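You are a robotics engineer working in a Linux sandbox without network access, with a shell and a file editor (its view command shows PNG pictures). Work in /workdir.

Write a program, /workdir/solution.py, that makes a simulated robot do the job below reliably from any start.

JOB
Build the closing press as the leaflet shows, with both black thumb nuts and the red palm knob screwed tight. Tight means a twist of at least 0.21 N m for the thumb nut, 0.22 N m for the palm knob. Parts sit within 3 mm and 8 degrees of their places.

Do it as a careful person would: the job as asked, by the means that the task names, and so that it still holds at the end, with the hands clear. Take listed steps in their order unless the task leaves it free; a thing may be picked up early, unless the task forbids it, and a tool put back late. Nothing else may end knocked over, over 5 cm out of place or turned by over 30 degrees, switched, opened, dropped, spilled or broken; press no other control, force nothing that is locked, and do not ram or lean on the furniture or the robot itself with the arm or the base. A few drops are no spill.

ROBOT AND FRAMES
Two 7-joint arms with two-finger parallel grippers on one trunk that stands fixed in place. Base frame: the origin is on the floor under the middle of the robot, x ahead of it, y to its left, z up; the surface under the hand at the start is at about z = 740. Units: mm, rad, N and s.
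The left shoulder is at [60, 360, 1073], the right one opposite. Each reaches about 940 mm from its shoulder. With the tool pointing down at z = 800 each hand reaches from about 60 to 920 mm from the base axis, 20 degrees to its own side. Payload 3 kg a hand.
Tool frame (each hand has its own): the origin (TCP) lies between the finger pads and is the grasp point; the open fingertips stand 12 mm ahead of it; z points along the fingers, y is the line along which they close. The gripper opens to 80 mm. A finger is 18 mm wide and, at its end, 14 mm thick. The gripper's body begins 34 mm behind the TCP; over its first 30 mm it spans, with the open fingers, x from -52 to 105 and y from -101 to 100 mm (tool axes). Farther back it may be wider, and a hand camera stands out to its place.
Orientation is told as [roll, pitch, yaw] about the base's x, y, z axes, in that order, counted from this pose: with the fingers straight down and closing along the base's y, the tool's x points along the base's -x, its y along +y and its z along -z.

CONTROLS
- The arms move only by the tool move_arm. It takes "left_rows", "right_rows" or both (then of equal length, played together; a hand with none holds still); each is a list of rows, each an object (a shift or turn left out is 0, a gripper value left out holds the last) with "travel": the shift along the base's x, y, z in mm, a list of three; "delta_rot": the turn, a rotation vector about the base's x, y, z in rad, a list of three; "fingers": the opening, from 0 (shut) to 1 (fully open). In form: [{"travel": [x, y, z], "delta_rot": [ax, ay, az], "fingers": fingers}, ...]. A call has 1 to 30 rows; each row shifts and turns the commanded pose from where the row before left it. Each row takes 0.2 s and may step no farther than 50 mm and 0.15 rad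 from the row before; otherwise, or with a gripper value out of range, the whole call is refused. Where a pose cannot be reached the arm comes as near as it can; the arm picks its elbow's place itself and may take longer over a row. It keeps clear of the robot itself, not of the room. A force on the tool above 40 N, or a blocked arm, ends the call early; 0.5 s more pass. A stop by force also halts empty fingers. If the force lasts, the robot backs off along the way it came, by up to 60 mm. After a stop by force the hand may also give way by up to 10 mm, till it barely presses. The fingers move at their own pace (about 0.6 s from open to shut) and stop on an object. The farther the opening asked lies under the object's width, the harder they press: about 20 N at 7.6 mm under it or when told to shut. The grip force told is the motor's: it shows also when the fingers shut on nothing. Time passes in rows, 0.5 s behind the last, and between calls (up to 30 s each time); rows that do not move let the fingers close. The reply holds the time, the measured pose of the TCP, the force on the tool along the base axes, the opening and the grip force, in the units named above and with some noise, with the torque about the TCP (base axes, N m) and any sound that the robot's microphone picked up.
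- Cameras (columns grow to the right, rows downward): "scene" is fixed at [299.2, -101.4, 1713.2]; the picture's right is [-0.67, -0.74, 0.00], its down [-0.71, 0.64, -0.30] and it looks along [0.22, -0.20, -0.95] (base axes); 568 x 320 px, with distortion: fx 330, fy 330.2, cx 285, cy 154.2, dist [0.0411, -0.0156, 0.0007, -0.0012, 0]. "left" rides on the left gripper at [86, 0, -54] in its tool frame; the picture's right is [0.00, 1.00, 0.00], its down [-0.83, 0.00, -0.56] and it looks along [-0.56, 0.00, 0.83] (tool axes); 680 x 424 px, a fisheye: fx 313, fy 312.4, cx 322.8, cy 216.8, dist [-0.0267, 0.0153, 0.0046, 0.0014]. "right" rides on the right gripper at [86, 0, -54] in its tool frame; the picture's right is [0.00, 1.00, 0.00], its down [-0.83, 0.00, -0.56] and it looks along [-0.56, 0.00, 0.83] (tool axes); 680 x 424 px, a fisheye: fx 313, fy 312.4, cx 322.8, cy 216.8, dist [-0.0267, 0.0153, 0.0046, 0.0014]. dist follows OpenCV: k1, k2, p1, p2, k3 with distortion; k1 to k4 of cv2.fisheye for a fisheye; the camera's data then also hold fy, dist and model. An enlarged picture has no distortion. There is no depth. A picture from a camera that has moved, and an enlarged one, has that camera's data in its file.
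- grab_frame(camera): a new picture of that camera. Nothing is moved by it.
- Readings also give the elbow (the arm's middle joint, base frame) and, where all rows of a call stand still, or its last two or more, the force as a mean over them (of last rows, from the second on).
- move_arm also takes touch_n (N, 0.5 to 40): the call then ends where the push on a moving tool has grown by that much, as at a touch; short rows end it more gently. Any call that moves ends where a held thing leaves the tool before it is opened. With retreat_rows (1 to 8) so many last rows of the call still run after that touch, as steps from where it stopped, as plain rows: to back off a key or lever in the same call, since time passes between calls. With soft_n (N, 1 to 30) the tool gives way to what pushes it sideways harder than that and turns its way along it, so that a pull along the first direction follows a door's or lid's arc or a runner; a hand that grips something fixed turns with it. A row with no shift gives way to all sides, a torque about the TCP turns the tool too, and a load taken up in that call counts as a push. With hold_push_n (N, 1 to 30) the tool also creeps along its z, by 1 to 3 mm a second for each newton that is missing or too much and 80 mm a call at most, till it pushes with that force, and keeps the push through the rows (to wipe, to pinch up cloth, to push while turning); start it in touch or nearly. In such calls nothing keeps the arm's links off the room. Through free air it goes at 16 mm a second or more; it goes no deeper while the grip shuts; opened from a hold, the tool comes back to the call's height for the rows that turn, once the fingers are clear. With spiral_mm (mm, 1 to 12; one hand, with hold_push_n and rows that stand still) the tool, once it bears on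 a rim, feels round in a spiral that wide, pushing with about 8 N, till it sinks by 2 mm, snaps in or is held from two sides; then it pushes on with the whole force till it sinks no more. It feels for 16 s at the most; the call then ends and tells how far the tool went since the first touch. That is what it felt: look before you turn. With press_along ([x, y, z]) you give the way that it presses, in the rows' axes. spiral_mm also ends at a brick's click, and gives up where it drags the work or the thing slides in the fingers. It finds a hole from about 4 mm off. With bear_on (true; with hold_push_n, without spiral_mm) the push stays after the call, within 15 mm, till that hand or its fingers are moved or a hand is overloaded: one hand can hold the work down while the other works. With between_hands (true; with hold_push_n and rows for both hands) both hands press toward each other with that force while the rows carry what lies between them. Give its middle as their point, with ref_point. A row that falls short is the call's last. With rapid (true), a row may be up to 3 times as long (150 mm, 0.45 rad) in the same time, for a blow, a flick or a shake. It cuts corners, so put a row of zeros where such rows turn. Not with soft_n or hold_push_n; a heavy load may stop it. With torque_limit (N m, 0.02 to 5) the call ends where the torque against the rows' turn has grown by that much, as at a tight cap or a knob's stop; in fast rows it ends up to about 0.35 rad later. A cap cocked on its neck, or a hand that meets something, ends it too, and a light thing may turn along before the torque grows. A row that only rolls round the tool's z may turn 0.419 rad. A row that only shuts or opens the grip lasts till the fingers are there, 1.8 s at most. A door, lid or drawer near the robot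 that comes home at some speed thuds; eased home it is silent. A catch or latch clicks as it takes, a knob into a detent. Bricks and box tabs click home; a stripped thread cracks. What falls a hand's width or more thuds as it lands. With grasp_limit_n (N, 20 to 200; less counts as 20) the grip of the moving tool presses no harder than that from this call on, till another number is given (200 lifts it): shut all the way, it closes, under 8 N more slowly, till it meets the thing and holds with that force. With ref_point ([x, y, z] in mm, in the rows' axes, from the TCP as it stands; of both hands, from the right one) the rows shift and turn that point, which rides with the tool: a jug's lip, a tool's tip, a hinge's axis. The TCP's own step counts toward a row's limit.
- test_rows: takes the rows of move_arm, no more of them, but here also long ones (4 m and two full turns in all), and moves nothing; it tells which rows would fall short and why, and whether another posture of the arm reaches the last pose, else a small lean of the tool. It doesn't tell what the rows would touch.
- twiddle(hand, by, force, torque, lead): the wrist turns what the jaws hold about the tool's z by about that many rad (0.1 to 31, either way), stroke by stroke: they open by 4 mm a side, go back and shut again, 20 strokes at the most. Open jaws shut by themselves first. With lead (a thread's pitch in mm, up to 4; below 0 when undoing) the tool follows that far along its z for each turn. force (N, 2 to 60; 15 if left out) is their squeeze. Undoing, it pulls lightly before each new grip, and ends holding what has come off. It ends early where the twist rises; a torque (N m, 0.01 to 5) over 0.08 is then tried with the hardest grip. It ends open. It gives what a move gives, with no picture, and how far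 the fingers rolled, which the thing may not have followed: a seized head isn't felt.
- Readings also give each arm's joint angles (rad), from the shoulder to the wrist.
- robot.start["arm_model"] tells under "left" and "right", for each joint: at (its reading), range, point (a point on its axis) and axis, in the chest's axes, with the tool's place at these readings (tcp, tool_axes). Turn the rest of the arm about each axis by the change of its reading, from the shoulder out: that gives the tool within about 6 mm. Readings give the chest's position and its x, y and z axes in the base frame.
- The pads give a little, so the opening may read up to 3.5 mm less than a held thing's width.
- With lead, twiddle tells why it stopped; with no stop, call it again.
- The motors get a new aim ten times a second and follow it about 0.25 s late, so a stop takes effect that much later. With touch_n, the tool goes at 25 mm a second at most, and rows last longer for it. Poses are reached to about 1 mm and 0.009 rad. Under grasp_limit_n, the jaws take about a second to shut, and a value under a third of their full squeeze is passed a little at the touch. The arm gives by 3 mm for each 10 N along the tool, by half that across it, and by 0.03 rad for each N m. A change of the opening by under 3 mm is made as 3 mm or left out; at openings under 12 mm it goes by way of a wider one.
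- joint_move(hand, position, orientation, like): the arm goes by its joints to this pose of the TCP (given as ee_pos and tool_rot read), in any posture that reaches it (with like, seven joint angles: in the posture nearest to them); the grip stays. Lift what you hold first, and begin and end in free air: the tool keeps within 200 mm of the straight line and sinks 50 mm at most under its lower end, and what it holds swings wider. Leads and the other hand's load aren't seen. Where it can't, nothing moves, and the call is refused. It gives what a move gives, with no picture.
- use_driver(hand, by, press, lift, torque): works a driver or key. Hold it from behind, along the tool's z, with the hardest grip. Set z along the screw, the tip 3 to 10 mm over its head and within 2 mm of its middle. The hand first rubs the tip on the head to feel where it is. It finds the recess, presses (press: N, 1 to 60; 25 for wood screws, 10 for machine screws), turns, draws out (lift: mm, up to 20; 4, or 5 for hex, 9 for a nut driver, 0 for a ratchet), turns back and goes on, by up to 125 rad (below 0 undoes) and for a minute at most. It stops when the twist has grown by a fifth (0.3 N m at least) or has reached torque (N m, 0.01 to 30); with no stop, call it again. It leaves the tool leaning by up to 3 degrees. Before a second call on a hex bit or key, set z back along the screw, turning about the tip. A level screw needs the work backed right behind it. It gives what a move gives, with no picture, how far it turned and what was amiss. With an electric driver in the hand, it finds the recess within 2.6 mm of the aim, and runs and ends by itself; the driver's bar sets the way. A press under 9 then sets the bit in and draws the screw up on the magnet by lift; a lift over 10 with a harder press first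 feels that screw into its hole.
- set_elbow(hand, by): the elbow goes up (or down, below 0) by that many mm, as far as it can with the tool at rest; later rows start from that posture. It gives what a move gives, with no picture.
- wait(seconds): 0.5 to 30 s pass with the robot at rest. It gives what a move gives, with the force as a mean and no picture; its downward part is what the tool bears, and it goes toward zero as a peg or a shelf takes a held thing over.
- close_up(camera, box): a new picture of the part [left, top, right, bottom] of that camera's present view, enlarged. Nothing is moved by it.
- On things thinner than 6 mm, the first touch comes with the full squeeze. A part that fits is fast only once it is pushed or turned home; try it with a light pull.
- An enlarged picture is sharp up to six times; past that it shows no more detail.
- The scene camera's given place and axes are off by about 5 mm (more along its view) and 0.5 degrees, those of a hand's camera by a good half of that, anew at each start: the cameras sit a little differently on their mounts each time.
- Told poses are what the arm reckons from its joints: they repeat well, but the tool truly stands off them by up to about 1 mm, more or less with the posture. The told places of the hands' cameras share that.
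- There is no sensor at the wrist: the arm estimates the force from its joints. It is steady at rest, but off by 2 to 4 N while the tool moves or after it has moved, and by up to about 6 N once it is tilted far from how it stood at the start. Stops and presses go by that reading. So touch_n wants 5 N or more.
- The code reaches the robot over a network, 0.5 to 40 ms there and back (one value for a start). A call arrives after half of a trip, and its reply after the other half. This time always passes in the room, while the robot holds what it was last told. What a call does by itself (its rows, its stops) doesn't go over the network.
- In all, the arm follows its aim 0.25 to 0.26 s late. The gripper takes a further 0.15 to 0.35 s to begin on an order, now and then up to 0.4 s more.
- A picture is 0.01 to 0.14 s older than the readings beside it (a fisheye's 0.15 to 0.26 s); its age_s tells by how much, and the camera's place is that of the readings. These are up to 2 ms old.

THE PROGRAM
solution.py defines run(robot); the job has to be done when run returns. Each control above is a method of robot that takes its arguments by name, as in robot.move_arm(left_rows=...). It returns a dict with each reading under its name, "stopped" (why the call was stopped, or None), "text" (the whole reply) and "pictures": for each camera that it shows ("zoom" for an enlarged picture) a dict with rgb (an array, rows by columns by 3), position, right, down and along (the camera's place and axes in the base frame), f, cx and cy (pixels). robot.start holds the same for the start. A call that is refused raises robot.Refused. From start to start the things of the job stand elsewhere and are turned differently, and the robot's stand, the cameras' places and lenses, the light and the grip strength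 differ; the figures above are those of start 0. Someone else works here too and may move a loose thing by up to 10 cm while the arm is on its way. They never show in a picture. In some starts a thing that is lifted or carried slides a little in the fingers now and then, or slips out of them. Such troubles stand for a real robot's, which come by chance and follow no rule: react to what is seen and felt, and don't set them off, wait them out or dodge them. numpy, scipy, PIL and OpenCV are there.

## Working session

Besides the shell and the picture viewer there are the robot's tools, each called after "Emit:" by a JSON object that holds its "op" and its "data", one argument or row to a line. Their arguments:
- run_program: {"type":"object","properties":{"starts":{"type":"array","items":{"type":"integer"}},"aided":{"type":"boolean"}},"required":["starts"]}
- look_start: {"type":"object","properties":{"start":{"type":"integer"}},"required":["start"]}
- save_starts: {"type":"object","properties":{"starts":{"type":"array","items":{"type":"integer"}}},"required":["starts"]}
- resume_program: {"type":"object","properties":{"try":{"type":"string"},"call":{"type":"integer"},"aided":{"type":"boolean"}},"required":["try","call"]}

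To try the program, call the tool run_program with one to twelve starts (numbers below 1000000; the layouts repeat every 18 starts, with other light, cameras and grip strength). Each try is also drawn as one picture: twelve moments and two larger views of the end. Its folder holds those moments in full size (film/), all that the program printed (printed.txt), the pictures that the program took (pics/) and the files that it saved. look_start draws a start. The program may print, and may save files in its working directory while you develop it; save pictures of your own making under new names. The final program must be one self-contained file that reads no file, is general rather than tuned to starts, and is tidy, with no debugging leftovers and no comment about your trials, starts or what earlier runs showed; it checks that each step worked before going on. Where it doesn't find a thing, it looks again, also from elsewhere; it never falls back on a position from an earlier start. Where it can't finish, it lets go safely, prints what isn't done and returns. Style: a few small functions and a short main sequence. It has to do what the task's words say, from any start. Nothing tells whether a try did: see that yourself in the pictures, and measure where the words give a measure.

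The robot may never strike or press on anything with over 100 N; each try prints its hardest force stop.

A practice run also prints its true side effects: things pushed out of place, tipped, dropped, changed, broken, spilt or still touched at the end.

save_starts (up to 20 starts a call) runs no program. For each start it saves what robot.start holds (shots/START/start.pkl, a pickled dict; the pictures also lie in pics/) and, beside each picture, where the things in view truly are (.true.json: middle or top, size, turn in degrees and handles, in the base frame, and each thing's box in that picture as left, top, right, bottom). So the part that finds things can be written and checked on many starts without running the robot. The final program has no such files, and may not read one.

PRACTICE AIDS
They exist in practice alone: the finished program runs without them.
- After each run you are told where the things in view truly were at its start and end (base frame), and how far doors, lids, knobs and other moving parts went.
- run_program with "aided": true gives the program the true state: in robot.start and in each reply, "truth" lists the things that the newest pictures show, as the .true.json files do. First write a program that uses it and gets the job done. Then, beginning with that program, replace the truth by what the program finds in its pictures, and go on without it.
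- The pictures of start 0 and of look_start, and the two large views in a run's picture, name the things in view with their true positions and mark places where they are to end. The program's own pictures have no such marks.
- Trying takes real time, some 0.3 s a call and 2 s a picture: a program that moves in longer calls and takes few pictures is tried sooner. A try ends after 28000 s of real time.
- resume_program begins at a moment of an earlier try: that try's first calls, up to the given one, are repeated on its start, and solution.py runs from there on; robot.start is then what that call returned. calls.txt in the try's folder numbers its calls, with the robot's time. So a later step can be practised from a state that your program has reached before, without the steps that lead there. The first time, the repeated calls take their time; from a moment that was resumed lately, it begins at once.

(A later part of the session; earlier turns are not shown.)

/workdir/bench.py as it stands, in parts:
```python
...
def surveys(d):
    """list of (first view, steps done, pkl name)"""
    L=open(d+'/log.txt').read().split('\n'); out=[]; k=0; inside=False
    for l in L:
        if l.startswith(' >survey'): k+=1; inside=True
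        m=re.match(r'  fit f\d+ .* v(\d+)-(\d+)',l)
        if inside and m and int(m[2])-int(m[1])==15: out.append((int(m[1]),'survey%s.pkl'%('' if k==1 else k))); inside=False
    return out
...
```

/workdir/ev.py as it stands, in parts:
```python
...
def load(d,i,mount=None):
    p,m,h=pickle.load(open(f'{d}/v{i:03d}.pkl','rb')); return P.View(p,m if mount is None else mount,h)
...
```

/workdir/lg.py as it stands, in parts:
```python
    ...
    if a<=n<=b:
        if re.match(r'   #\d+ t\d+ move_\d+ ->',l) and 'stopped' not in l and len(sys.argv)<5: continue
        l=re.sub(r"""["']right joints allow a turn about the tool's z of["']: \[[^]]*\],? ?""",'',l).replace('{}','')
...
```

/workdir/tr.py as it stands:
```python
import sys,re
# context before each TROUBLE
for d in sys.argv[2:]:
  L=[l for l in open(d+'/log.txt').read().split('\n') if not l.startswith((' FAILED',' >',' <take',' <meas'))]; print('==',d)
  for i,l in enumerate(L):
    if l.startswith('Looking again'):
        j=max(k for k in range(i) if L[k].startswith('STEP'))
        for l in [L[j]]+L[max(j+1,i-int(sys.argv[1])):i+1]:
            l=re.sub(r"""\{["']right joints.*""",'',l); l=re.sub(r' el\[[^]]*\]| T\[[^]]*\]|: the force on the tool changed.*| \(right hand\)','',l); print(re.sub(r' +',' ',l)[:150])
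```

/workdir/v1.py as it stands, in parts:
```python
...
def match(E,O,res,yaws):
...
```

```bash
cd /workdir && grep -n -E "^STEP|^Looking" runs/017_start120/log.txt | head -30 | cut -c1-100; awk '/^STEP.*spring 80|^STEP.*spring base 80/{f=1} f{print; n++} n>26{exit}' runs/017_start120/log.txt | sed -E "s/\{.right joints.*//; s/ +/ /g" | cut -c1-260
```

```text
13:STEP t28 #19 (die block base 0)
81:STEP t122 #75 (locating pin die block -45)
97:Looking again: the locating pin is not in the fingers.
167:STEP t237 #145 (locating pin die block 45)
175:Looking again: the locating pin is no longer where it was.
341:STEP t399 #234 (lock nest die block -18)
368:STEP t429 #255 (lock nest die block 18)
397:STEP t464 #278 (stop collar base -80)
413:Looking again: the stop collar is not in the fingers.
474:STEP t582 #345 (stop collar base 80)
502:STEP t616 #367 (return spring base -80)
530:STEP t648 #389 (return spring base 80)
3748:Looking again: the palm knob is no longer where it was.
9164:Looking again: the return spring cannot be brought to its place.
14580:Looking again: the return spring cannot be brought to its place.
19996:Looking again: the return spring cannot be brought to its place.
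25412:Looking again: the return spring cannot be brought to its place.
STEP t648 #389 (return spring base 80)
 >plan t648 #389 (((return spring [ 832.63 -663.78 740. -0. ])) return spring [ 594.76 -309.46 791. 1.57])
 #390 test_rows right hand would fall short: row 2, 3, 4, 5, 6 (row 2: joint 1 at its end (1 is at the shoulder); short by 48.0 mm and 0.593 rad; another posture of the arm reaches the last pose)
 #391 test_rows right hand would fall short: row 2, 3, 4, 5, 6 (row 2: joint 1 at its end (1 is at the shoulder); short by 48.0 mm and 0.593 rad; another posture of the arm reaches the last pose)
 #392 test_rows right hand would fall short: row 2, 3, 4, 5, 6 (row 2: joint 1 at its end (1 is at the shoulder); short by 48.0 mm and 0.593 rad; another posture of the arm reaches the last pose)
 #393 test_rows right hand would fall short: row 1, 2 (row 1: joint 1 at its end (1 is at the shoulder); short by 33.0 mm and 0.105 rad; another posture of the arm reaches the last pose)
 #394 test_rows right hand would fall short: row 1, 2 (row 1: joint 1 at its end (1 is at the shoulder); short by 33.0 mm and 0.105 rad; another posture of the arm reaches the last pose)
 #395 test_rows right hand would fall short: row 1, 2 (row 1: joint 1 at its end (1 is at the shoulder); short by 33.0 mm and 0.105 rad; another posture of the arm reaches the last pose)
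 #396 test_rows right hand would fall short: row 1, 2 (row 1: joint 1 at its end (1 is at the shoulder); short by 40.0 mm and 0.105 rad; another posture of the arm reaches the last pose)
 #397 test_rows right hand would fall short: row 1, 2 (row 1: joint 1 at its end (1 is at the shoulder); short by 40.0 mm and 0.105 rad; another posture of the arm reaches the last pose)
 #398 test_rows right hand would fall short: row 1, 2 (row 1: joint 1 at its end (1 is at the shoulder); short by 40.0 mm and 0.105 rad; another posture of the arm reaches the last pose)
 #399 test_rows right hand would fall short: row 2, 3, 4 (row 2: joint 1, 7 at its end (1 is at the shoulder); short by 45.0 mm and 0.384 rad; another posture of the arm reaches the last pose)
 #400 test_rows right hand would fall short: row 2, 3, 4 (row 2: joint 1, 7 at its end (1 is at the shoulder); short by 45.0 mm and 0.384 rad; another posture of the arm reaches the last pose)
 #401 test_rows right hand would fall short: row 2, 3, 4 (row 2: joint 1, 7 at its end (1 is at the shoulder); short by 45.0 mm and 0.384 rad; another posture of the arm reaches the last pose)
 #402 test_rows right hand would fall short: row 2, 3, 4, 5, 6 (row 2: joint 1 at its end (1 is at the shoulder); short by 47.0 mm and 0.593 rad; another posture of the arm reaches the last pose)
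 #403 test_rows right hand would fall short: row 2, 3, 4, 5, 6 (row 2: joint 1 at its end (1 is at the shoulder); short by 47.0 mm and 0.593 rad; another posture of the arm reaches the last pose)
 #404 test_rows right hand would fall short: row 2, 3, 4, 5, 6 (row 2: joint 1 at its end (1 is at the shoulder); short by 47.0 mm and 0.593 rad; another posture of the arm reaches the last pose)
 #405 test_rows right hand would fall short: row 2, 3, 4, 5 (row 2: joint 1 at its end (1 is at the shoulder); short by 34.0 mm and 0.401 rad; another posture of the arm reaches the last pose)
 #406 test_rows right hand would fall short: row 2, 3, 4, 5 (row 2: joint 1 at its end (1 is at the shoulder); short by 34.0 mm and 0.401 rad; another posture of the arm reaches the last pose)
 #407 test_rows right hand would fall short: row 2, 3, 4, 5 (row 2: joint 1 at its end (1 is at the shoulder); short by 34.0 mm and 0.401 rad; another posture of the arm reaches the last pose)
 #408 test_rows right hand would fall short: row 1, 2, 3 (row 1: joint 1 at its end (1 is at the shoulder); short by 47.0 mm and 0.087 rad; another posture of the arm reaches the last pose)
 #409 test_rows right hand would fall short: row 1, 2, 3 (row 1: joint 1 at its end (1 is at the shoulder); short by 47.0 mm and 0.087 rad; another posture of the arm reaches the last pose)
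 #410 test_rows right hand would fall short: row 1, 2, 3 (row 1: joint 1 at its end (1 is at the shoulder); short by 47.0 mm and 0.087 rad; another posture of the arm reaches the last pose)
 #411 test_rows right hand would fall short: row 2, 3, 4, 5, 6 (row 2: joint 1 at its end (1 is at the shoulder); short by 49.0 mm and 0.576 rad; another posture of the arm reaches the last pose)
 #412 test_rows right hand would fall short: row 2, 3, 4, 5, 6 (row 2: joint 1 at its end (1 is at the shoulder); short by 49.0 mm and 0.576 rad; another posture of the arm reaches the last pose)
 #413 test_rows right hand would fall short: row 2, 3, 4, 5, 6 (row 2: joint 1 at its end (1 is at the shoulder); short by 49.0 mm and 0.576 rad; another posture of the arm reaches the last pose)
 #414 test_rows right hand would fall short: row 2, 3, 4 (row 2: joint 1, 7 at its end (1 is at the shoulder); short by 37.0 mm and 0.314 rad; another posture of the arm reaches the last pose)
```

```bash
cd /workdir && python tr.py 9 runs/017_start126 | sed -n 12,34p; python - <<'E'
import re
L=open('/workdir/runs/017_start126/log.txt').read().split('\n')
for l in L:
    if l.startswith((' <identify',' <hollow',' <plan (',' >take')): print(re.sub(' +',' ',l)[:220])
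E
```

```text
Looking again: the lock nest is not in the fingers.
STEP t332 #204 (lock nest die block 18)
 <plan None cpu 0.0
 <plan None cpu 0.0
 <plan None cpu 0.0
 <plan None cpu 0.0
 <shift False cpu 0.1
 <plan ((fallen lock nest [ 392.62 -142.81 740.01 4.61]) Grip(19,3.5,15.0,3.14) [ 394.14 -127.89 755.51 1.47 0. ] [ 394.95 -455. 755.5 -1.57 0. ]) cpu
 #206 t335 move_9 -> [ 394. -127.9 935.4] rot[0. 0. 1.47] F[ 2. -0. 0.] op28.6 gf0 
 #207 t336 move_6 -> [ 394.2 -128.3 785.7] rot[ 0. -0. 1.47] F[ 0. -0. 1.] op28.6 gf0 
 #208 t338 move_10{'touch_n': 10} -> [ 394.4 -128.3 772.9] rot[ 0. -0. 1.47] F[1. 0. 2.] op28.6 gf0 stopped in row 5
Looking again: the fingers did not get round the fallen lock nest.
STEP t332 #204 (lock nest die block 18)
 <plan None cpu 0.0
 <plan None cpu 0.0
 <plan None cpu 0.0
 <plan None cpu 0.0
 <shift False cpu 0.2
 <plan ((fallen lock nest [ 392.27 -142.64 740.01 4.61]) Grip(19,3.5,15.0,3.14) [ 393.8 -127.72 755.51 1.47 0. ] [ 575.05 -125. 755.5 1.57 0. ]) cpu 0
 #247 t414 move_8 -> [ 393.1 -127.3 935. ] rot[ 0. -0.01 1.47] F[ 0. -1. 1.] op28.6 gf0 
 #248 t416 move_6 -> [ 394.1 -127.4 786.1] rot[0. 0. 1.47] F[ 0. -0. 1.] op28.6 gf0 
 #249 t418 move_10{'touch_n': 10} -> [ 393.8 -127.1 773.3] rot[0. 0. 1.47] F[0. 0. 2.] op28.6 gf0 stopped in row 6
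Looking again: the fingers did not get round the fallen lock nest.
 <identify (locating pin [ 362.82 -259.13 740. -0.12]) cpu 0.2
 <plan ((die block [ 428.21 -335.71 739.97 1.59]) Grip(36,5.0,-32.0,0.00) [ 428.67 -367.7 757.58 1.59 0.15] [ 544.74 -372.16 777.61 1.57 0.15]) cpu 0.1
 >take t96 #55 ((die block [ 428.21 -335.71 739.97 1.59]) Grip(36,5.0,-32.0,0.00) [ 428.67 -367.7 757.58 1.59 0.15])
 <plan ((locating pin [ 377.27 -468.93 739.96 -0.39]) Grip(14,20.0,0.0,0.00) [ 377.27 -468.93 771.96 1. 0. ] [ 544.31 -384.87 790. 1.3 0. ]) cpu 0.9
 >take t123 #76 ((locating pin [ 377.27 -468.93 739.96 -0.39]) Grip(14,20.0,0.0,0.00) [ 377.27 -468.93 771.96 1. 0. ])
 <plan ((locating pin [ 362.82 -259.13 740. -0.12]) Grip(14,20.0,0.0,0.00) [ 362.82 -259.13 772. 1. 0. ] [ 544.38 -295.13 790. -1.4 0. ]) cpu 0.4
 >take t151 #97 ((locating pin [ 362.82 -259.13 740. -0.12]) Grip(14,20.0,0.0,0.00) [ 362.82 -259.13 772. 1. 0. ])
 <plan ((lock nest [ 374.7 -211.68 740.03 1.32]) Grip(19,13.0,0.0,0.00) [ 374.7 -211.68 766.01 1.32 0.45] [ 544.89 -358.65 791.98 1.57 0.45]) cpu 0.1
 >take t182 #118 ((lock nest [ 374.7 -211.68 740.03 1.32]) Grip(19,13.0,0.0,0.00) [ 374.7 -211.68 766.01 1.32 0.45])
 <hollow 0.06 cpu 0.0
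 <hollow -0.04637432 cpu 0.1
 <identify (fallen lock nest [ 392.62 -142.81 740.01 4.61]) cpu 0.7
 <plan ((lock nest [ 606.62 -119.57 740. 1.5 ]) Grip(26,13.0,0.0,1.57) [ 606.62 -119.57 765. -0.07 0. ] [ 395. -425. 765. 1.57 0. ]) cpu 0.1
 >take t270 #167 ((lock nest [ 606.62 -119.57 740. 1.5 ]) Grip(26,13.0,0.0,1.57) [ 606.62 -119.57 765. -0.07 0. ])
 <identify (lock nest [ 394.66 -423.79 740. -0.01]) cpu 0.6
 <plan ((lock nest [ 394.66 -423.79 740. -0.01]) Grip(19,13.0,0.0,0.00) [ 394.66 -423.79 765. -0.01 0. ] [ 544.89 -358.65 791. 1.57 0. ]) cpu 0.1
 >take t301 #184 ((lock nest [ 394.66 -423.79 740. -0.01]) Grip(19,13.0,0.0,0.00) [ 394.66 -423.79 765. -0.01 0. ])
 <plan ((fallen lock nest [ 392.62 -142.81 740.01 4.61]) Grip(19,3.5,15.0,3.14) [ 394.14 -127.89 755.51 1.47 0. ] [ 394.95 -455. 755.5 -1.57 0. ]) cpu 0.1
 >take t332 #205 ((fallen lock nest [ 392.62 -142.81 740.01 4.61]) Grip(19,3.5,15.0,3.14) [ 394.14 -127.89 755.51 1.47 0. ])
 <hollow 0.06 cpu 0.0
 <hollow -0.13354874 cpu 0.0
 <identify (fallen lock nest [ 392.27 -142.64 740.01 4.61]) cpu 0.5
 <plan ((fallen lock nest [ 392.27 -142.64 740.01 4.61]) Grip(19,3.5,15.0,3.14) [ 393.8 -127.72 755.51 1.47 0. ] [ 575.05 -125. 755.5 1.57 0. ]) cpu 0.2
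 >take t409 #246 ((fallen lock nest [ 392.27 -142.64 740.01 4.61]) Grip(19,3.5,15.0,3.14) [ 393.8 -127.72 755.51 1.47 0. ])
 <hollow 0.06 cpu 0.0
 <hollow -0.04113674 cpu 0.1
 <identify (fallen lock nest [ 392.84 -141.89 740. 4.61]) cpu 0.6
 <plan ((fallen lock nest [ 392.84 -141.89 740. 4.61]) Grip(19,3.5,15.0,3.14) [ 394.34 -126.97 755.5 1.47 0. ] [ 395.05 -425. 755.5 1.57 0. ]) cpu 0.1
 >take t488 #287 ((fallen lock nest [ 392.84 -141.89 740. 4.61]) Grip(19,3.5,15.0,3.14) [ 394.34 -126.97 755.5 1.47 0. ])
 <hollow 0.06 cpu 0.0
 <hollow -0.036323547 cpu 0.1
 <identify (fallen lock nest [ 392.86 -142.52 740.01 4.61]) cpu 0.7
 <plan ((fallen lock nest [ 392.86 -142.52 740.01 4.61]) Grip(19,3.5,15.0,3.14) [ 394.37 -127.6 755.51 1.47 0. ] [ 410.05 -410. 755.5 1.57 0. ]) cpu 0.1
 >take t569 #328 ((fallen lock nest [ 392.86 -142.52 740.01 4.61]) Grip(19,3.5,15.0,3.14) [ 394.37 -127.6 755.51 1.47 0. ])
 <hollow 0.06 cpu 0.0
 <hollow -0.054419518 cpu 0.1
 <identify (fallen lock nest [ 392.89 -142.81 740.01 4.61]) cpu 0.6
 <plan ((fallen lock nest [ 392.89 -142.81 740.01 4.61]) Grip(19,3.5,15.0,3.14) [ 394.43 -127.89 755.51 1.47 0. ] [ 575.05 -125. 755.5 1.57 0. ]) cpu 0.1
 >take t649 #369 ((fallen lock nest [ 392.89 -142.81 740.01 4.61]) Grip(19,3.5,15.0,3.14) [ 394.43 -127.89 755.51 1.47 0. ])
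 <hollow 0.06 cpu 0.0
 <hollow -0.058251858 cpu 0.1
 <identify (fallen lock nest [ 392.52 -142.63 740.01 4.61]) cpu 0.6
 <plan ((fallen lock nest [ 392.52 -142.63 740.01 4.61]) Grip(19,3.5,15.0,3.14) [ 394.05 -127.71 756.12 1.47 0.15] [ 395.05 -440. 756.11 1.57 0.15]) cpu 0.1
 >take t729 #410 ((fallen lock nest [ 392.52 -142.63 740.01 4.61]) Grip(19,3.5,15.0,3.14) [ 394.05 -127.71 756.12 1.47 0.15])
 <hollow 0.06 cpu 0.0
 <hollow -0.072490215 cpu 0.1
 <identify (fallen lock nest [ 392.59 -142.81 740.01 4.61]) cpu 0.6
 <plan ((fallen lock nest [ 392.59 -142.81 740.01 4.61]) Grip(19,3.5,15.0,3.14) [ 394.12 -127.89 756.45 1.47 0.3 ] [ 395.05 -410. 756.44 1.57 0.3 ]) cpu 0.1
 >take t810 #451 ((fallen lock nest [ 392.59 -142.81 740.01 4.61]) Grip(19,3.5,15.0,3.14) [ 394.12 -127.89 756.45 1.47 0.3 ])
 <hollow 0.06 cpu 0.0
 <hollow -0.07265949 cpu 0.1
 <identify (fallen lock nest [ 392.9 -142.71 740.01 4.61]) cpu 0.6
 <plan ((fallen lock nest [ 392.9 -142.71 740.01 4.61]) Grip(19,3.5,15.0,3.14) [ 394.44 -127.79 756.12 1.47 0.15] [ 575.05 -125. 756.11 1.57 0.15]) cpu 0.3
 >take t889 #493 ((fallen lock nest [ 392.9 -142.71 740.01 4.61]) Grip(19,3.5,15.0,3.14) [ 394.44 -127.79 756.12 1.47 0.15])
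```

```bash
cd /workdir && python - <<'E'
import re
L=open('/workdir/runs/017_start120/log.txt').read().split('\n')[:531]
last=None
for l in L:
    m=re.search(r'#(\d+) .*-> (\[[^]]*\]) rot(\[[^]]*\]).* el(\[[^]]*\])',l)
    if m and int(m[1])%12==0: print(*(re.sub(' +',' ',g) for g in m.groups()))
E
python - <<'E'
import pickle,numpy as np,cv2,re
L=open('/workdir/runs/017_start126/log.txt').read().split('\n')
ims=[]
for i,l in enumerate(L):
    if l.startswith(' <identify (fallen'):
        print([re.sub(' +',' ',x)[:120] for x in L[i-8:i] if 'fit' in x]); m=[re.search(r'v(\d+)-',x) for x in L[i-12:i] if ' fit ' in x][-1]; v=int(m[1])
        for k in (v,v+1): ims.append(cv2.resize(pickle.load(open(f'/workdir/runs/017_start126/v{k:03d}.pkl','rb'))[0]['rgb'],(400,400)))
        break
cv2.imwrite('/workdir/pics/t.png',np.hstack(ims)[...,::-1])
E
```

```text
12 [ 586.7 -338.4 910.1] [-0. 0. -1.5] [ 198. -357. 1369.]
60 [ 403.6 -217.4 777.8] [-0.01 0.45 1.52] [ 245. -343. 1341.]
72 [ 539.4 -379.1 934.7] [0. 0.45 1.57] [ 158. -362. 1384.]
84 [ 657.2 -217.1 831.5] [0. 0.58 0.56] [ 355. -327. 1210.]
132 [ 716. -164.2 772.2] [ 0. -0. 0.7] [ 360. -373. 1201.]
144 [ 648.6 -432.2 935.1] [ 0. -0. 1.6] [ 219. -481. 1331.]
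156 [ 486.3 -619.4 984.6] [0. 0.3 1.8] [ 118. -363. 1394.]
168 [ 718.6 -319. 984.6] [-0. 0.3 1.8] [ 280. -444. 1300.]
180 [560.3 -18.8 985.3] [0. 0.3 1.8] [ 128. -150. 1313.]
192 [ 725.1 -192.2 934.9] [-0. 0. 0.34] [ 259. -163. 1241.]
204 [ 544.8 -586.7 756.3] [ 0. -0.55 1.59] [ 368. -322. 1175.]
228 [ 595.1 -345.5 789.3] [ 0. 0. -1.4] [ 218. -76. 1107.]
240 [ 673.4 -169. 787.3] [0. 0. 0.85] [ 225. -83. 1125.]
252 [ 539.1 -406.2 934.8] [ 0. -0. 1.56] [ 178. -121. 1262.]
264 [ 773.5 -189.6 935.1] [0. 0. 0.39] [ 296. -151. 1159.]
288 [ 737.8 -279.8 824.1] [0. 0.51 0.85] [ 333. -182. 1091.]
300 [ 690.6 -519.4 985.1] [0. 0.3 1.45] [ 303. -192. 1212.]
312 [ 436.1 -219.5 984.6] [0. 0.3 1.45] [ -28. -74. 1204.]
360 [ 594.6 -310.1 821.5] [-0. 0. 0.85] [ 206. -90. 1184.]
384 [ 594.2 -469.6 820.6] [-0. 0. 0.85] [ 284. -155. 1195.]
[' fit f034 fallen lock nest v62-62 [ 392.62 -142.81 740.01 4.61] d [0.13 0.34 0.01 0.63] q 0.98']
```

View /workdir/pics/t.png

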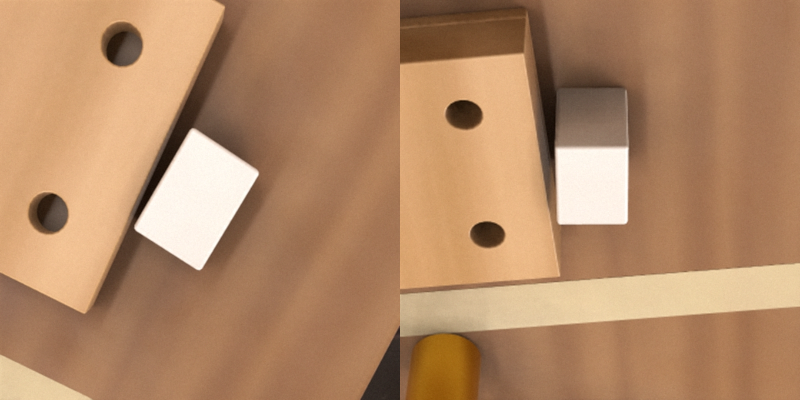

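```bash
cd /workdir && cat > fl.py <<'E'
import sys,re
# trouble-focused log: fl.py dir first_call last_call
L=open(sys.argv[1]+'/log.txt').read().split('\n'); a,b=int(sys.argv[2]),int(sys.argv[3]); n=0
for l in L:
    m=re.search(r'#(\d+)',l)
    if m: n=int(m[1])
    if not a<=n<=b: continue
    if re.match(r'   #\d+ t\d+ move_\d+ ->',l) and 'stopped' not in l and len(sys.argv)<5: continue
    if 'test_rows' in l or l.startswith((' <plan None',' >plan',' >take',' <take',' >meas',' <meas',' >seated',' loose',' FAILED',' >hollow',' >put_back',' >lower',' >survey',' >identify',' >set_down')): continue
    if ' fit ' in l and re.search(r'v(\d+)-(\d+)',l) and len(set(re.search(r'v(\d+)-(\d+)',l).groups()))>1: continue
    l=re.sub(r"""\{["'](right joints|stops so).*""",'',l); l=re.sub(r' el\[[^]]*\]| T\[[^]]*\]|: the force on the tool changed.*| \(right hand\)| cpu .*|move_','',l)
    l=re.sub(r"\{'grasp_limit_n': 60\}",'G',l); l=re.sub(r"\{'touch_n': (\d+)\}",r'T\1',l); l=re.sub(r'(\d\.\d)\d+ ',r'\1 ',l) if '<plan' in l else l
    print(re.sub(r' +',' ',l)[:190])
E
grep -n DROPPED -B1 runs/017_start122/log.txt | cut -c1-60; python fl.py runs/017_start122 245 335
```

```text
256-   #214 t333 move_1{'grasp_limit_n': 60} -> [ 424.7 -533
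257:DROPPED return spring
 fit f047 fallen return spring v85-85 [ 425.89 -521.69 740. 4.2 ] d [-0.34 0.58 -0. -2.89] q 0.50
 <identify (fallen return spring [ 425.89 -521.69 740. 4.2 ])
 missing ()
 <plan ((return spring [ 702.7 -447.6 739.9 0.05]) Grip(22,19.0,0.0,0.00) [ 702.7 -447.6 770.9 0.7 0. ] [ 547.0 -421.7 822. 0.8 0. ])
 meas f050 return spring v86-87 [ 702.54 -446.85 739.97 -0.19] d [ -0.18 0.8 -0. -13.66] q [0.72 0.52] 
 #258 t411 8T10 -> [ 702.4 -446.7 771.3] rot[0. 0. 0.7] F[-2. 0. -0.] op30.9 gf0 
 #259 t413 1G -> [ 702.4 -446.8 771.2] rot[0. 0. 0.7] F[-2. 0. -0.] op20.7 gf37 
 meas f051 base v88-89 [ 545.01 -341.18 739.99 1.6 ] d [ 0.28 0.59 -0.01 -0.05] q [0.94 0.89] 
 #266 t426 30T7 -> [ 547.4 -420.9 825.3] rot[0. 0. 0.85] F[-2. -0. -1.] op20.7 gf37 
 #267 t428 4T7 -> [ 547.4 -421.1 820.5] rot[0. 0. 0.85] F[-2. 0. 0.] op20.7 gf37 
 #268 t429 1G -> [ 547.4 -421.1 820.5] rot[0. 0. 0.85] F[-2. 0. 0.] op30.8 gf0 
 meas f052 return spring v90-91 [ 547.23 -421.78 788.73 1.58] d [-0.05 -0.63 0.73 -1.21] q [0.56 0.51] 
 <seated True
STEP t434 #273 (return spring base 80)
 >prepare t434 #273 (return spring)
 >shift t434 #273 ((fallen return spring [ 425.89 -521.69 740. 4.2 ]) return spring)
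 <shift False
 >shift t434 #273 ((fallen return spring [ 425.89 -521.69 740. 4.2 ]) fallen return spring)
 <plan ((fallen return spring [ 425.8 -521.6 740. 4.2 ]) Grip(22,3.5,14.0,3.14) [ 432.7 -509.4 755.5 1.0 0. ] [ 693.9 -469.6 755.5 0.0 0. ])
 #277 t441 9T10 -> [ 432.8 -509.6 755.3] rot[ 0. -0. 1.06] F[-1. 1. -1.] op30.8 gf0 
 #278 t442 1G -> [ 432.7 -509.5 755.2] rot[ 0. -0. 1.06] F[-1. 1. -1.] op20.4 gf38 
 #282 t453 15T6 -> [ 694.8 -469.6 755.6] rot[0. 0.01 0.04] F[-1. 1. 1.] op20.4 gf37 stopped in row 13
 #283 t454 1G -> [ 694.8 -469.5 755.6] rot[-0. 0. 0.04] F[-1. 0. 0.] op31.5 gf0 
 fit f053 fallen return spring v92-92 [ 687.22 -476.61 740. 4.69] d [-0.28 -1.11 -0. 1.56] q 0.31
 <identify (fallen return spring [ 687.22 -476.61 740. 4.69])
 <shift True
 >prepare t461 #287 (return spring)
 >shift t461 #287 ((fallen return spring [ 687.22 -476.61 740. 4.69]) return spring)
 <plan ((fallen return spring [ 687.2 -476.6 740. 4.69]) Grip(22,3.5,-14.0,0.00) [ 687.5 -462.6 756.3 -1.5 -0.55] [ 423.6 -429.8 771.5 -1.8 1.02])
 #291 t470 9T10 -> [ 687.2 -461.7 771.2] rot[ 0.01 -0.55 -1.6 ] F[-2. -1. 2.] op31.5 gf0 stopped in row 5
Looking again: the fingers did not get round the fallen return spring.
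 fit f062 fallen return spring v109-109 [ 676.1 -478.15 740. 4.94] d [ 0.6 -0.47 -0. 1.91] q 0.21
 <identify (fallen return spring [ 676.1 -478.15 740. 4.94])
 missing ()
 >prepare t541 #326 (return spring)
 >shift t541 #326 ((fallen return spring [ 676.1 -478.15 740. 4.94]) return spring)
 <shift False
 >shift t541 #326 ((fallen return spring [ 676.1 -478.15 740. 4.94]) fallen return spring)
 <plan ((fallen return spring [ 676.1 -478.1 740. 4.94]) Grip(22,3.5,-14.0,0.00) [ 672.9 -464.5 756.1 -1.3 -0.15] [ 588.9 -529.6 756.1 3.1 -0.15])
 #330 t551 9T10 -> [ 674.2 -465.2 772.1] rot[ 0. -0.15 -1.34] F[-2. 1. 1.] op31.5 gf0 stopped in row 5
Looking again: the fingers did not get round the fallen return spring.
```

```bash
cd /workdir && cat > vv.py <<'E'
import sys,pickle,numpy as np,cv2
# vv.py start:view ... (run 017 by default; RUN=env)
import os; R=os.environ.get('RUN','017'); W=int(os.environ.get('W',300)); ims=[]
for a in sys.argv[1:]:
    s,v=a.split(':'); im=cv2.resize(pickle.load(open(f'/workdir/runs/{R}_start{s}/v{int(v):03d}.pkl','rb'))[0]['rgb'],(W,W),interpolation=cv2.INTER_AREA)
    im=np.ascontiguousarray(im); cv2.putText(im,a,(4,14),0,0.5,(255,255,0),1); ims.append(im)
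while len(ims)%4 and len(ims)>4: ims.append(0*ims[0])
cv2.imwrite('/workdir/pics/t.png',np.vstack([np.hstack(ims[i:i+4]) for i in range(0,len(ims),4)])[...,::-1])
E
grep -E "fit f[0-9]+ fallen" runs/017_start122/log.txt | sed -E 's/ +/ /g' | cut -c1-110; python vv.py 122:85 122:92 122:109 122:126
```

```text
 fit f047 fallen return spring v85-85 [ 425.89 -521.69 740. 4.2 ] d [-0.34 0.58 -0. -2.89] q 0.50
 fit f053 fallen return spring v92-92 [ 687.22 -476.61 740. 4.69] d [-0.28 -1.11 -0. 1.56] q 0.31
 fit f062 fallen return spring v109-109 [ 676.1 -478.15 740. 4.94] d [ 0.6 -0.47 -0. 1.91] q 0.21
 fit f070 fallen return spring v126-126 [ 688.22 -477.23 740. 1.54] d [-0.28 -0.55 -0. -0.59] q 0.19
 fit f079 fallen return spring v143-143 [ 675.96 -477.42 740. 4.8 ] d [ 0.46 -0.74 -0. -1.68] q 0.25
 fit f089 fallen return spring v160-160 [ 689.13 -476.47 740. 1.54] d [-0.38 -0.78 -0. -0.67] q 0.16
 fit f098 fallen return spring v177-177 [ 676.67 -476.6 740. 4.76] d [ 0.16 -0.92 -0. -4.13] q 0.28
 fit f106 fallen return spring v194-194 [ 689.17 -476.59 740. 1.54] d [-0.34 -0.91 -0. -0.78] q 0.30
```

View /workdir/pics/t.png

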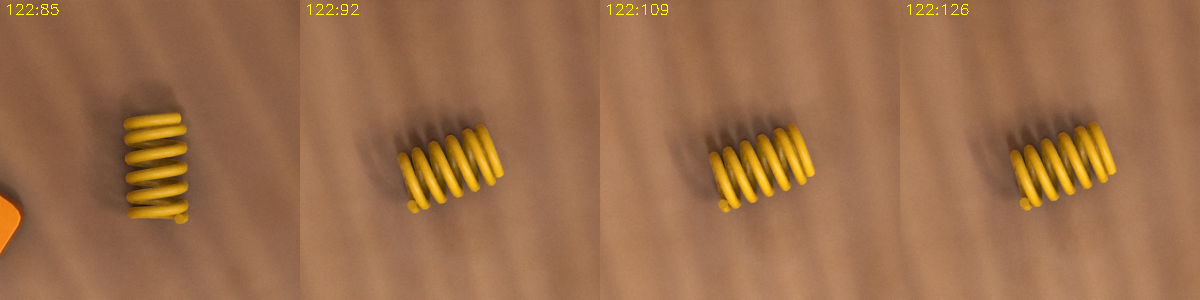

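```bash
cd /workdir && n=$(grep -B1 "DROPPED lock" runs/017_start123/log.txt | grep -oE "#[0-9]+" | tr -d '#'); python fl.py runs/017_start123 $((n+20)) $((n+150)) | grep -v -E "^ (meas|>prepare|<hollow)" | cut -c1-170 | head -60
```

```text
 fit f060 fallen lock nest v82-82 [477.46 -43.94 740. 5.9 ] d [0.46 0.43 0. 0.12] q 0.98
 <identify (fallen lock nest [477.46 -43.94 740. 5.9 ])
 missing ()
 <plan ((lock nest [ 461.2 -226.7 739.9 2.25]) Grip(19,13.0,0.0,0.00) [ 461.2 -226.7 765.9 -0.8 0.3 ] [ 595.4 -357.8 791.9 1.5 0.3 ])
 #249 t424 8T10 -> [ 461.4 -226.2 765.6] rot[ 0. 0.3 -0.88] F[ 2. -0. 2.] op27.9 gf0 
 #250 t425 1G -> [ 461.4 -226.2 765.6] rot[ 0. 0.3 -0.88] F[ 2. -1. 2.] op18.2 gf44 
 #257 t439 14T7 -> [ 595.7 -358.3 790.3] rot[0. 0.3 1.57] F[ 0. 0. -2.] op18.2 gf44 
 #258 t440 1G -> [ 595.7 -358.3 790.3] rot[0. 0.3 1.57] F[ 0. 0. -2.] op28.3 gf0 
 <seated True
STEP t445 #263 (lock nest die block 18)
 >shift t445 #263 ((fallen lock nest [477.46 -43.94 740. 5.9 ]) lock nest)
 <plan ((fallen lock nest [477.4 -43.9 740. 5.9 ]) Grip(19,3.5,-15.0,0.00) [463.5 -38.3 756.3 -0.3 -0.55] [ 739.9 -225. 768.5 1.5 1.02])
 #268 t455 11T10 -> [464.5 -38.9 790.1] rot[ 0.01 -0.55 -0.38] F[-1. 0. 5.] op28.1 gf0 stopped in row 3
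Looking again: the fingers did not get round the fallen lock nest.
 fit f076 fallen lock nest v107-107 [477.47 -44.05 740. 5.9 ] d [-0.15 0.31 0. 0.12] q 0.98
 <identify (fallen lock nest [477.47 -44.05 740. 5.9 ])
 missing ()
 >shift t534 #310 ((fallen lock nest [477.47 -44.05 740. 5.9 ]) lock nest)
 <shift False
 >shift t534 #310 ((fallen lock nest [477.47 -44.05 740. 5.9 ]) fallen lock nest)
 <plan ((fallen lock nest [477.4 -44.0 740. 5.9 ]) Grip(19,3.5,-15.0,0.00) [463.5 -38.4 756.2 -0.3 0.6 ] [ 439.9 -380. 756.2 -1.5 0.6 ])
 #315 t545 11T10 -> [464.6 -37.4 789.9] rot[ 0.02 0.6 -0.37] F[1. 0. 7.] op28.1 gf0 stopped in row 3
Looking again: the fingers did not get round the fallen lock nest.
```

```bash
cd /workdir && python fl.py runs/017_start121 0 99999 | grep -A150 "DROPPED punch" | grep -E "fit f|identify|<plan \(|Looking|stopped" | sed -E 's/rot\[[^]]*\] //; s/ d \[[^]]*\]//' | cut -c1-165 | head -48; python vv.py 123:82 123:83 123:107 123:108
```

```text
Looking again: the punch is not in the fingers.
 fit f110 fallen punch v247-247 [ 689.05 -261.6 740. 1.9 ] q 0.47
 <identify (fallen punch [ 689.05 -261.6 740. 1.9 ])
 fit f111 fallen punch v248-248 [ 517.15 -235.55 740. 6.26] q 0.35
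 <identify (fallen punch [ 517.15 -235.55 740. 6.26])
 <plan ((fallen punch [ 689.0 -261.6 740. 1.9 ]) Grip(14,3.5,18.0,3.14) [ 694.9 -278.6 756.4 -1.2 -0.3 ] [ 500.9 -407.0 756.4 1.5 -0.3 ])
 #739 t2440 14T6 -> [ 501.7 -405.9 755.9] F[0. 0. 2.] op12.6 gf40 stopped in row 12
 fit f112 fallen punch v249-249 [ 499.34 -422.07 740. 4.67] q 0.50
 <identify (fallen punch [ 499.34 -422.07 740. 4.67])
 <plan ((fallen punch [ 499.3 -422.0 740. 4.67]) Grip(14,3.5,-18.0,0.00) [ 500.0 -404.0 756.3 -1.6 -0.55] [ 428.3 -481.2 780.6 0.8 0.93])
 <identify None
Looking again: the punch is not where it was put.
 fit f116 fallen punch v267-267 [ 516.98 -240.68 740. 6.27] q 0.59
 <identify (fallen punch [ 516.98 -240.68 740. 6.27])
 <identify None
 <identify None
 <identify None
 <identify None
 <identify None
 <identify None
 fit f117 fallen punch v274-274 [ 844.59 -393.49 740. 4.77] q 0.11
 <identify (fallen punch [ 844.59 -393.49 740. 4.77])
 <plan ((fallen punch [ 516.9 -240.6 740. 6.27]) Grip(14,3.5,-18.0,0.00) [ 498.9 -240.4 755.5 -0.0 0. ] [ 502.9 -350.9 755.5 3.0 0. ])
 #812 t2573 8T10 -> [ 498.5 -240.4 773.5] F[-1. 0. 3.] op23.6 gf0 stopped in row 3
Looking again: the fingers did not get round the fallen punch.
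 fit f121 fallen punch v291-291 [ 517. -240.55 740. 6.27] q 0.59
 <identify (fallen punch [ 517. -240.55 740. 6.27])
 <identify None
 <identify None
 <identify None
 <identify None
 <identify None
 <identify None
 <identify None
 <identify None
 <identify None
 <identify None
 <identify None
 <identify None
 <identify None
 <identify None
 <identify None
 <identify None
 <identify None
 <identify None
 <identify None
 <identify None
 <identify None
```

View /workdir/pics/t.png

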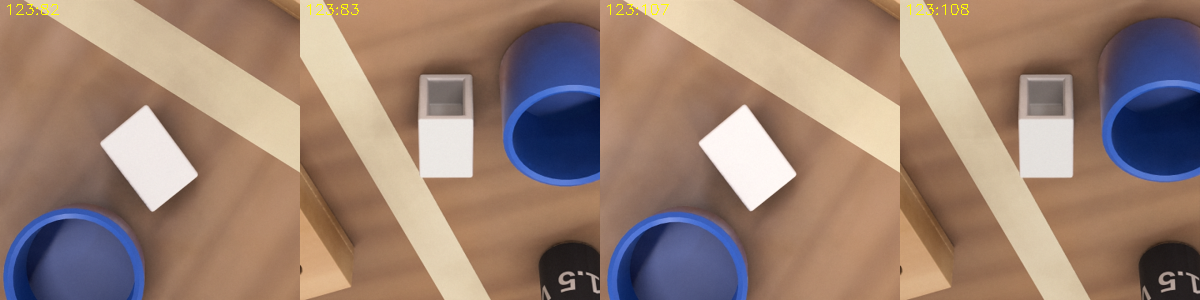

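```bash
cd /workdir && python fl.py runs/017_start121 746 762 all | cut -c1-150; echo; python fl.py runs/017_start124 0 99999 | grep -A400 "DROPPED stop" | grep -E "fit f|identify \(|<plan \(|Looking|stopped|DROP" | sed -E 's/rot\[[^]]*\] //; s/ d \[[^]]*\]//' | grep -v -E "plan \(\((return|ram|thumb)" | cut -c1-165 | head -36
```

```text
 #746 t2453 26 -> [ 500.6 -404.5 934.1] rot[-0. -0.56 -1.61] F[-0. 0. 2.] op23.6 gf0 
 #747 t2455 6 -> [ 500.2 -404.5 776.4] rot[-0. -0.55 -1.61] F[-0. 0. 1.] op23.6 gf0 
 #748 t2457 8T10 -> [ 500.4 -404.7 757. ] rot[-0. -0.55 -1.61] F[1. 2. 1.] op23.6 gf0 
 #749 t2458 1G -> [ 500.4 -404.7 757.1] rot[-0. -0.55 -1.61] F[1. 2. 1.] op12.8 gf40 
 #750 t2460 10 -> [ 500. -404.7 934.4] rot[-0. -0.55 -1.61] F[ 0. -0. 1.] op12.8 gf40 
 #751 t2462 3 -> [ 500.1 -404.9 935.3] rot[-0. -0.55 -1.61] F[ 0. -0. 1.] op12.8 gf40 
 #752 t2468 30 -> [ 429.2 -480.9 800.2] rot[0. 0.93 0.85] F[ 0. 2. -1.] op12.8 gf40 
 #753 t2469 1 -> [ 429.2 -480.8 800.4] rot[0. 0.93 0.85] F[ 0. 2. -1.] op12.8 gf40 
 #754 t2472 14T6 -> [ 429.3 -481.1 776.8] rot[0. 0.93 0.85] F[0. 1. 1.] op12.8 gf40 
 #755 t2473 1G -> [ 429.3 -481.2 776.8] rot[0. 0.93 0.85] F[0. 1. 1.] op23.8 gf0 
 #756 t2475 6 -> [ 428.7 -480.3 806.7] rot[0. 0.93 0.85] F[ 0. 1. -2.] op23.8 gf0 
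 #757 t2477 8 -> [ 429. -479.9 935. ] rot[0. 0.93 0.85] F[0. 2. 0.] op23.8 gf0 
 #758 t2479 8 -> [ 454.6 -426.3 985.2] rot[0. 0.3 1.12] F[-0. 0. 1.] op23.8 gf0 
 <identify None
Looking again: the punch is not where it was put.
 #760 t2481 3 -> [ 454.6 -426.2 985.2] rot[0. 0.3 1.12] F[-0. 0. 1.] op23.8 gf0 
 #761 t2484 11 -> [ 578.3 -753.2 985. ] rot[0. 0.3 1.8] F[0. 1. 2.] op23.8 gf0 

DROPPED stop collar
Looking again: the stop collar is not in the fingers.
 fit f065 fallen stop collar v94-94 [334.21 -29.91 740. 3.86] q 0.87
 <identify (fallen stop collar [334.21 -29.91 740. 3.86])
 <plan ((stop collar [ 422.3 -229.4 739.9 -0. ]) Grip(22,12.0,0.0,0.00) [ 422.3 -229.4 763.9 0.7 0. ] [ 514.8 -389.0 822. 0.8 0. ])
 <plan ((fallen stop collar [334.2 -29.9 740. 3.86]) Grip(22,3.5,-15.0,0.00) [345.5 -20.0 756.3 3.8 -0.55] [ 514.1 -105.0 769.0 1.7 1.02])
 #296 t495 14T6 -> [ 514. -105.9 770.2] F[ 1. 1. -1.] op21.3 gf28 stopped in row 12
Looking again: the stop collar is not where it was put.
 <plan ((stop collar [ 515.5 -111.1 739.9 0. ]) Grip(22,12.0,0.0,0.00) [ 515.5 -111.1 763.9 0.8 0. ] [ 518.0 -229.0 822. 0.8 0. ])
 #415 t681 21T7 -> [ 516.2 -309. 857.8] F[ 0. 1. -2.] op7.2 gf28 stopped in row 20
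 #436 t710 13T7 -> [ 513.8 -389.3 858. ] F[0. 2. 2.] op29.3 gf28 stopped in row 12
 #462 t948 13T7 -> [ 518.9 -228.7 858.2] F[0. 2. 1.] op28.1 gf28 stopped in row 12
 <plan ((punch [579.4 -93.4 740. 0.25]) Grip(14,27.0,0.0,0.00) [579.4 -93.4 779. 0.8 0. ] [ 514.6 -327.7 850. 1.4 0. ])
DROPPED punch
Looking again: the punch is not in the fingers.
 fit f103 fallen punch v172-172 [ 718.45 -168.86 740. 4.73] q 0.27
 <identify (fallen punch [ 718.45 -168.86 740. 4.73])
 <plan ((punch [ 432.7 -172.8 739.9 0.22]) Grip(14,27.0,0.0,0.00) [ 432.7 -172.8 778.9 0.2 0. ] [ 514.6 -327.7 850. 1.4 0. ])
 <plan ((fallen punch [ 718.4 -168.8 740. 4.73]) Grip(14,3.5,-18.0,0.00) [ 718.1 -150.8 756.3 -1.5 -0.55] [ 376.4 -196.4 780.6 2.3 0.93])
 #544 t1289 6 -> [ 721.8 -148.8 805.9] F[0. 3. 8.] op22.8 gf0 stopped in row 6: the force on the tool passed its limit at 44 N (the readings are from after the stop)
Looking again: the arm was stopped: stopped in row 6: the force on the tool passed its limit at 44 N (the readings are from after the stop); the commanded pose is no
 fit f110 fallen punch v218-218 [695.95 98.13 740. 4.71] q 0.01
 <identify (fallen punch [695.95 98.13 740. 4.71])
 <plan ((keeper bar [ 412.6 -380.6 739.9 0.4 ]) Grip(24,2.0,0.0,0.00) [ 412.6 -380.6 753.9 0.4 0. ] [545. -95. 754. 1.5 0. ])
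 #640 t1451 14T6 -> [545.2 -95.4 753.9] F[1. 1. 2.] op23.2 gf28 stopped in row 12
 fit f112 keeper bar v221-221 [544.84 -95.91 739.99 1.55] q 0.98
 <identify (keeper bar [544.84 -95.91 739.99 1.55])
 <plan ((keeper bar [544.8 -95.9 739.9 1.55]) Grip(24,2.0,0.0,0.00) [544.8 -95.9 753.9 1.5 0. ] [635. -80. 754. -0.0 0. ])
 #657 t1481 14T6 -> [634.4 -79.9 754.6] F[0. 1. 2.] op23.2 gf28 stopped in row 11
 fit f114 keeper bar v224-224 [633.41 -79.34 740. 3.11] q 0.99
 <identify (keeper bar [633.41 -79.34 740. 3.11])
 <plan ((keeper bar [633.4 -79.3 740. 3.11]) Grip(24,2.0,0.0,0.00) [633.4 -79.3 754. -0.0 0. ] [635. -95. 754. 1.5 0. ])
 #674 t1516 14T6 -> [636. -94.3 754.1] F[-0. 2. 2.] op23.2 gf28 stopped in row 13
 fit f116 keeper bar v227-227 [636.06 -94.16 740. 1.55] q 0.99
 <identify (keeper bar [636.06 -94.16 740. 1.55])
 <plan ((keeper bar [636.0 -94.1 740. 1.55]) Grip(24,2.0,0.0,0.00) [636.0 -94.1 754. 1.5 0. ] [ 620. -125. 754. 1.5 0. ])
```

```bash
cd /workdir && for s in 54 120 121 123 124 125; do python - $s <<'E'
import re,sys
L=open(f'/workdir/runs/017_start{sys.argv[1]}/log.txt').read().split('\n')[:9000]
plan=None
for i,l in enumerate(L):
    if l.startswith(' <plan (('): plan=l
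    if l.startswith(' >set_down') and 'fallen' in plan and '-0.55]' in plan:
        z=float(re.search(r'\[\s*(\S+)\s+(\S+)\s+(\S+)',l)[3])
        t=[x for x in L[i:i+8] if 'touch_n' in x]; idn=[x for x in L[i:i+25] if x.startswith(' <identify')]
        print(sys.argv[1],re.search(r'fallen [a-z ]+',plan)[0],re.sub(' +',' ',l[l.index('('):]),[(round(float(re.search(r'-> \[\s*\S+\s+\S+\s+([\d.]+)',x)[1])-z,1),'stopped' in x) for x in t],re.sub(' +',' ',idn[0])[10:70] if idn else '')
E
done; echo; grep -E "^(Looking|STEP)| <identify \(| <plan \(\(fallen" runs/017_start54/log.txt | sed -E 's/ +/ /g' | cut -c1-120 | sed -n 8,26p; grep -B6 "not in the fingers" runs/017_start54/log.txt | grep -E "#[0-9]+ t" | sed -E 's/ +/ /g; s/ el\[[^]]*\]//; s/ T\[[^]]*\]//; s/\{.right j.*//' | cut -c1-170
```

```text
120 fallen locating pin  ([ 533.98 -578.03 773.88 -0.65 0.9 ]) [(-0.6, True)]  (locating pin [ 527.04 -572.42 740. -0.14]) cpu 0.3
121 fallen lock nest  ([ 445. -380. 768.53 -0. 1.02]) [(1.5, True)]  (lock nest [ 437.51 -380.12 740. 1.57]) cpu 0.5
121 fallen punch  ([ 428.3 -481.24 780.68 0.85 0.93]) [(-3.9, False)]  None cpu 0.3
121 fallen punch  ([ 489.26 -287.39 780.68 0.55 0.93]) [(0.8, True)]  (punch [ 480.93 -290.48 740. -0.32]) cpu 0.3
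123 fallen locating pin  ([ 457.04 -390.44 773.88 1.15 0.9 ]) [(0.5, True)]  (locating pin [ 454.42 -399.07 740. -0.12]) cpu 0.2
124 fallen stop collar  ([ 514.11 -105.08 769.03 1.75 1.02]) [(1.2, True)]  None cpu 0.2
124 fallen punch  ([ 429.61 -528.05 780.68 0.4 0.93]) [(0.2, True)]  (punch [ 420.65 -530.86 740. 0. ]) cpu 0.4
125 fallen return spring  ([621.58 -99.74 771.53 -1.25 1.02]) [] 

STEP t261 #176 (stop collar base -80)
Looking again: the stop collar is no longer where it was.
Looking again: the stop collar is not in the fingers.
STEP t445 #278 (stop collar base 80)
Looking again: the stop collar is not in the fingers.
STEP t554 #342 (return spring base -80)
Looking again: the return spring is not in the fingers.
STEP t662 #406 (return spring base 80)
STEP t695 #428 (ram plate base 0)
Looking again: the ram plate is no longer where it was.
STEP t795 #487 (thumb nut ram plate -80)
Looking again: the thumb nut did not get tight.
Looking again: the thumb nut did not get tight.
STEP t1753 #612 (thumb nut ram plate 80)
STEP t1993 #640 (punch ram plate -18)
STEP t2023 #661 (punch ram plate 18)
STEP t2052 #682 (keeper bar ram plate 0)
STEP t2086 #704 (palm knob ram plate 0)
 #218 t340 move_6 -> [ 706.5 -133.1 797.6] rot[-0. 0. 0.55] F[0. 0. 1.] op31.2 gf0 
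 #220 t341 move_3 -> [ 707.6 -132.3 787.8] rot[-0. 0. 0.55] F[ 0. -0. 1.] op31.2 gf0 
 #221 t343 move_8{'touch_n': 10} -> [ 707.1 -132.4 764.2] rot[-0. 0. 0.55] F[ 1. -0. 1.] op31.2 gf0 
 #222 t344 move_1{'grasp_limit_n': 60} -> [ 707.1 -132.4 764.3] rot[-0. 0. 0.55] F[ 1. -1. 2.] op20.7 gf24 
 #223 t346 move_9 -> [ 707. -132. 894.] rot[-0. 0. 0.55] F[ 1. -0. 0.] op0.0 gf17 stopped in row 6 (right hand): the held thing left the tool; the commanded pose is now t
 #282 t452 move_6 -> [ 709.6 -131.7 798.4] rot[ 0. -0.15 0.55] F[-0. 0. -1.] op30.6 gf0 
 #284 t454 move_3 -> [ 708.7 -132.5 787.9] rot[ 0. -0.15 0.55] F[-1. 0. 1.] op30.6 gf0 
 #285 t456 move_8{'touch_n': 10} -> [ 709. -132.7 765. ] rot[ 0. -0.15 0.55] F[-2. 0. 2.] op30.6 gf0 
 #286 t457 move_1{'grasp_limit_n': 60} -> [ 708.9 -132.7 764.8] rot[ 0. -0.15 0.55] F[-2. 0. 2.] op20.7 gf24 
 #287 t459 move_9 -> [ 708.2 -132.5 935.1] rot[ 0. -0.15 0.55] F[-0. 0. 0.] op0.0 gf19 stopped in row 9 (right hand): the held thing left the tool; the commanded pose is 
 #346 t561 move_6 -> [ 672.8 -556.4 803.7] rot[-0. 0. 0.85] F[0. 0. 1.] op30.6 gf0 
 #348 t562 move_3 -> [ 672.8 -556.5 794.1] rot[-0. 0. 0.86] F[0. 0. 1.] op30.6 gf0 
 #349 t564 move_8{'touch_n': 10} -> [ 672.5 -556.6 771.3] rot[-0. 0. 0.86] F[1. 0. 2.] op30.6 gf0 
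 #350 t566 move_1{'grasp_limit_n': 60} -> [ 672.4 -556.6 771.3] rot[-0. 0. 0.85] F[ 0. -0. 2.] op21.0 gf24 
 #351 t568 move_9 -> [ 671.9 -556.9 930.4] rot[-0. 0. 0.85] F[-0. -1. 1.] op0.0 gf19 stopped in row 7 (right hand): the held thing left the tool; the commanded pose is no
```

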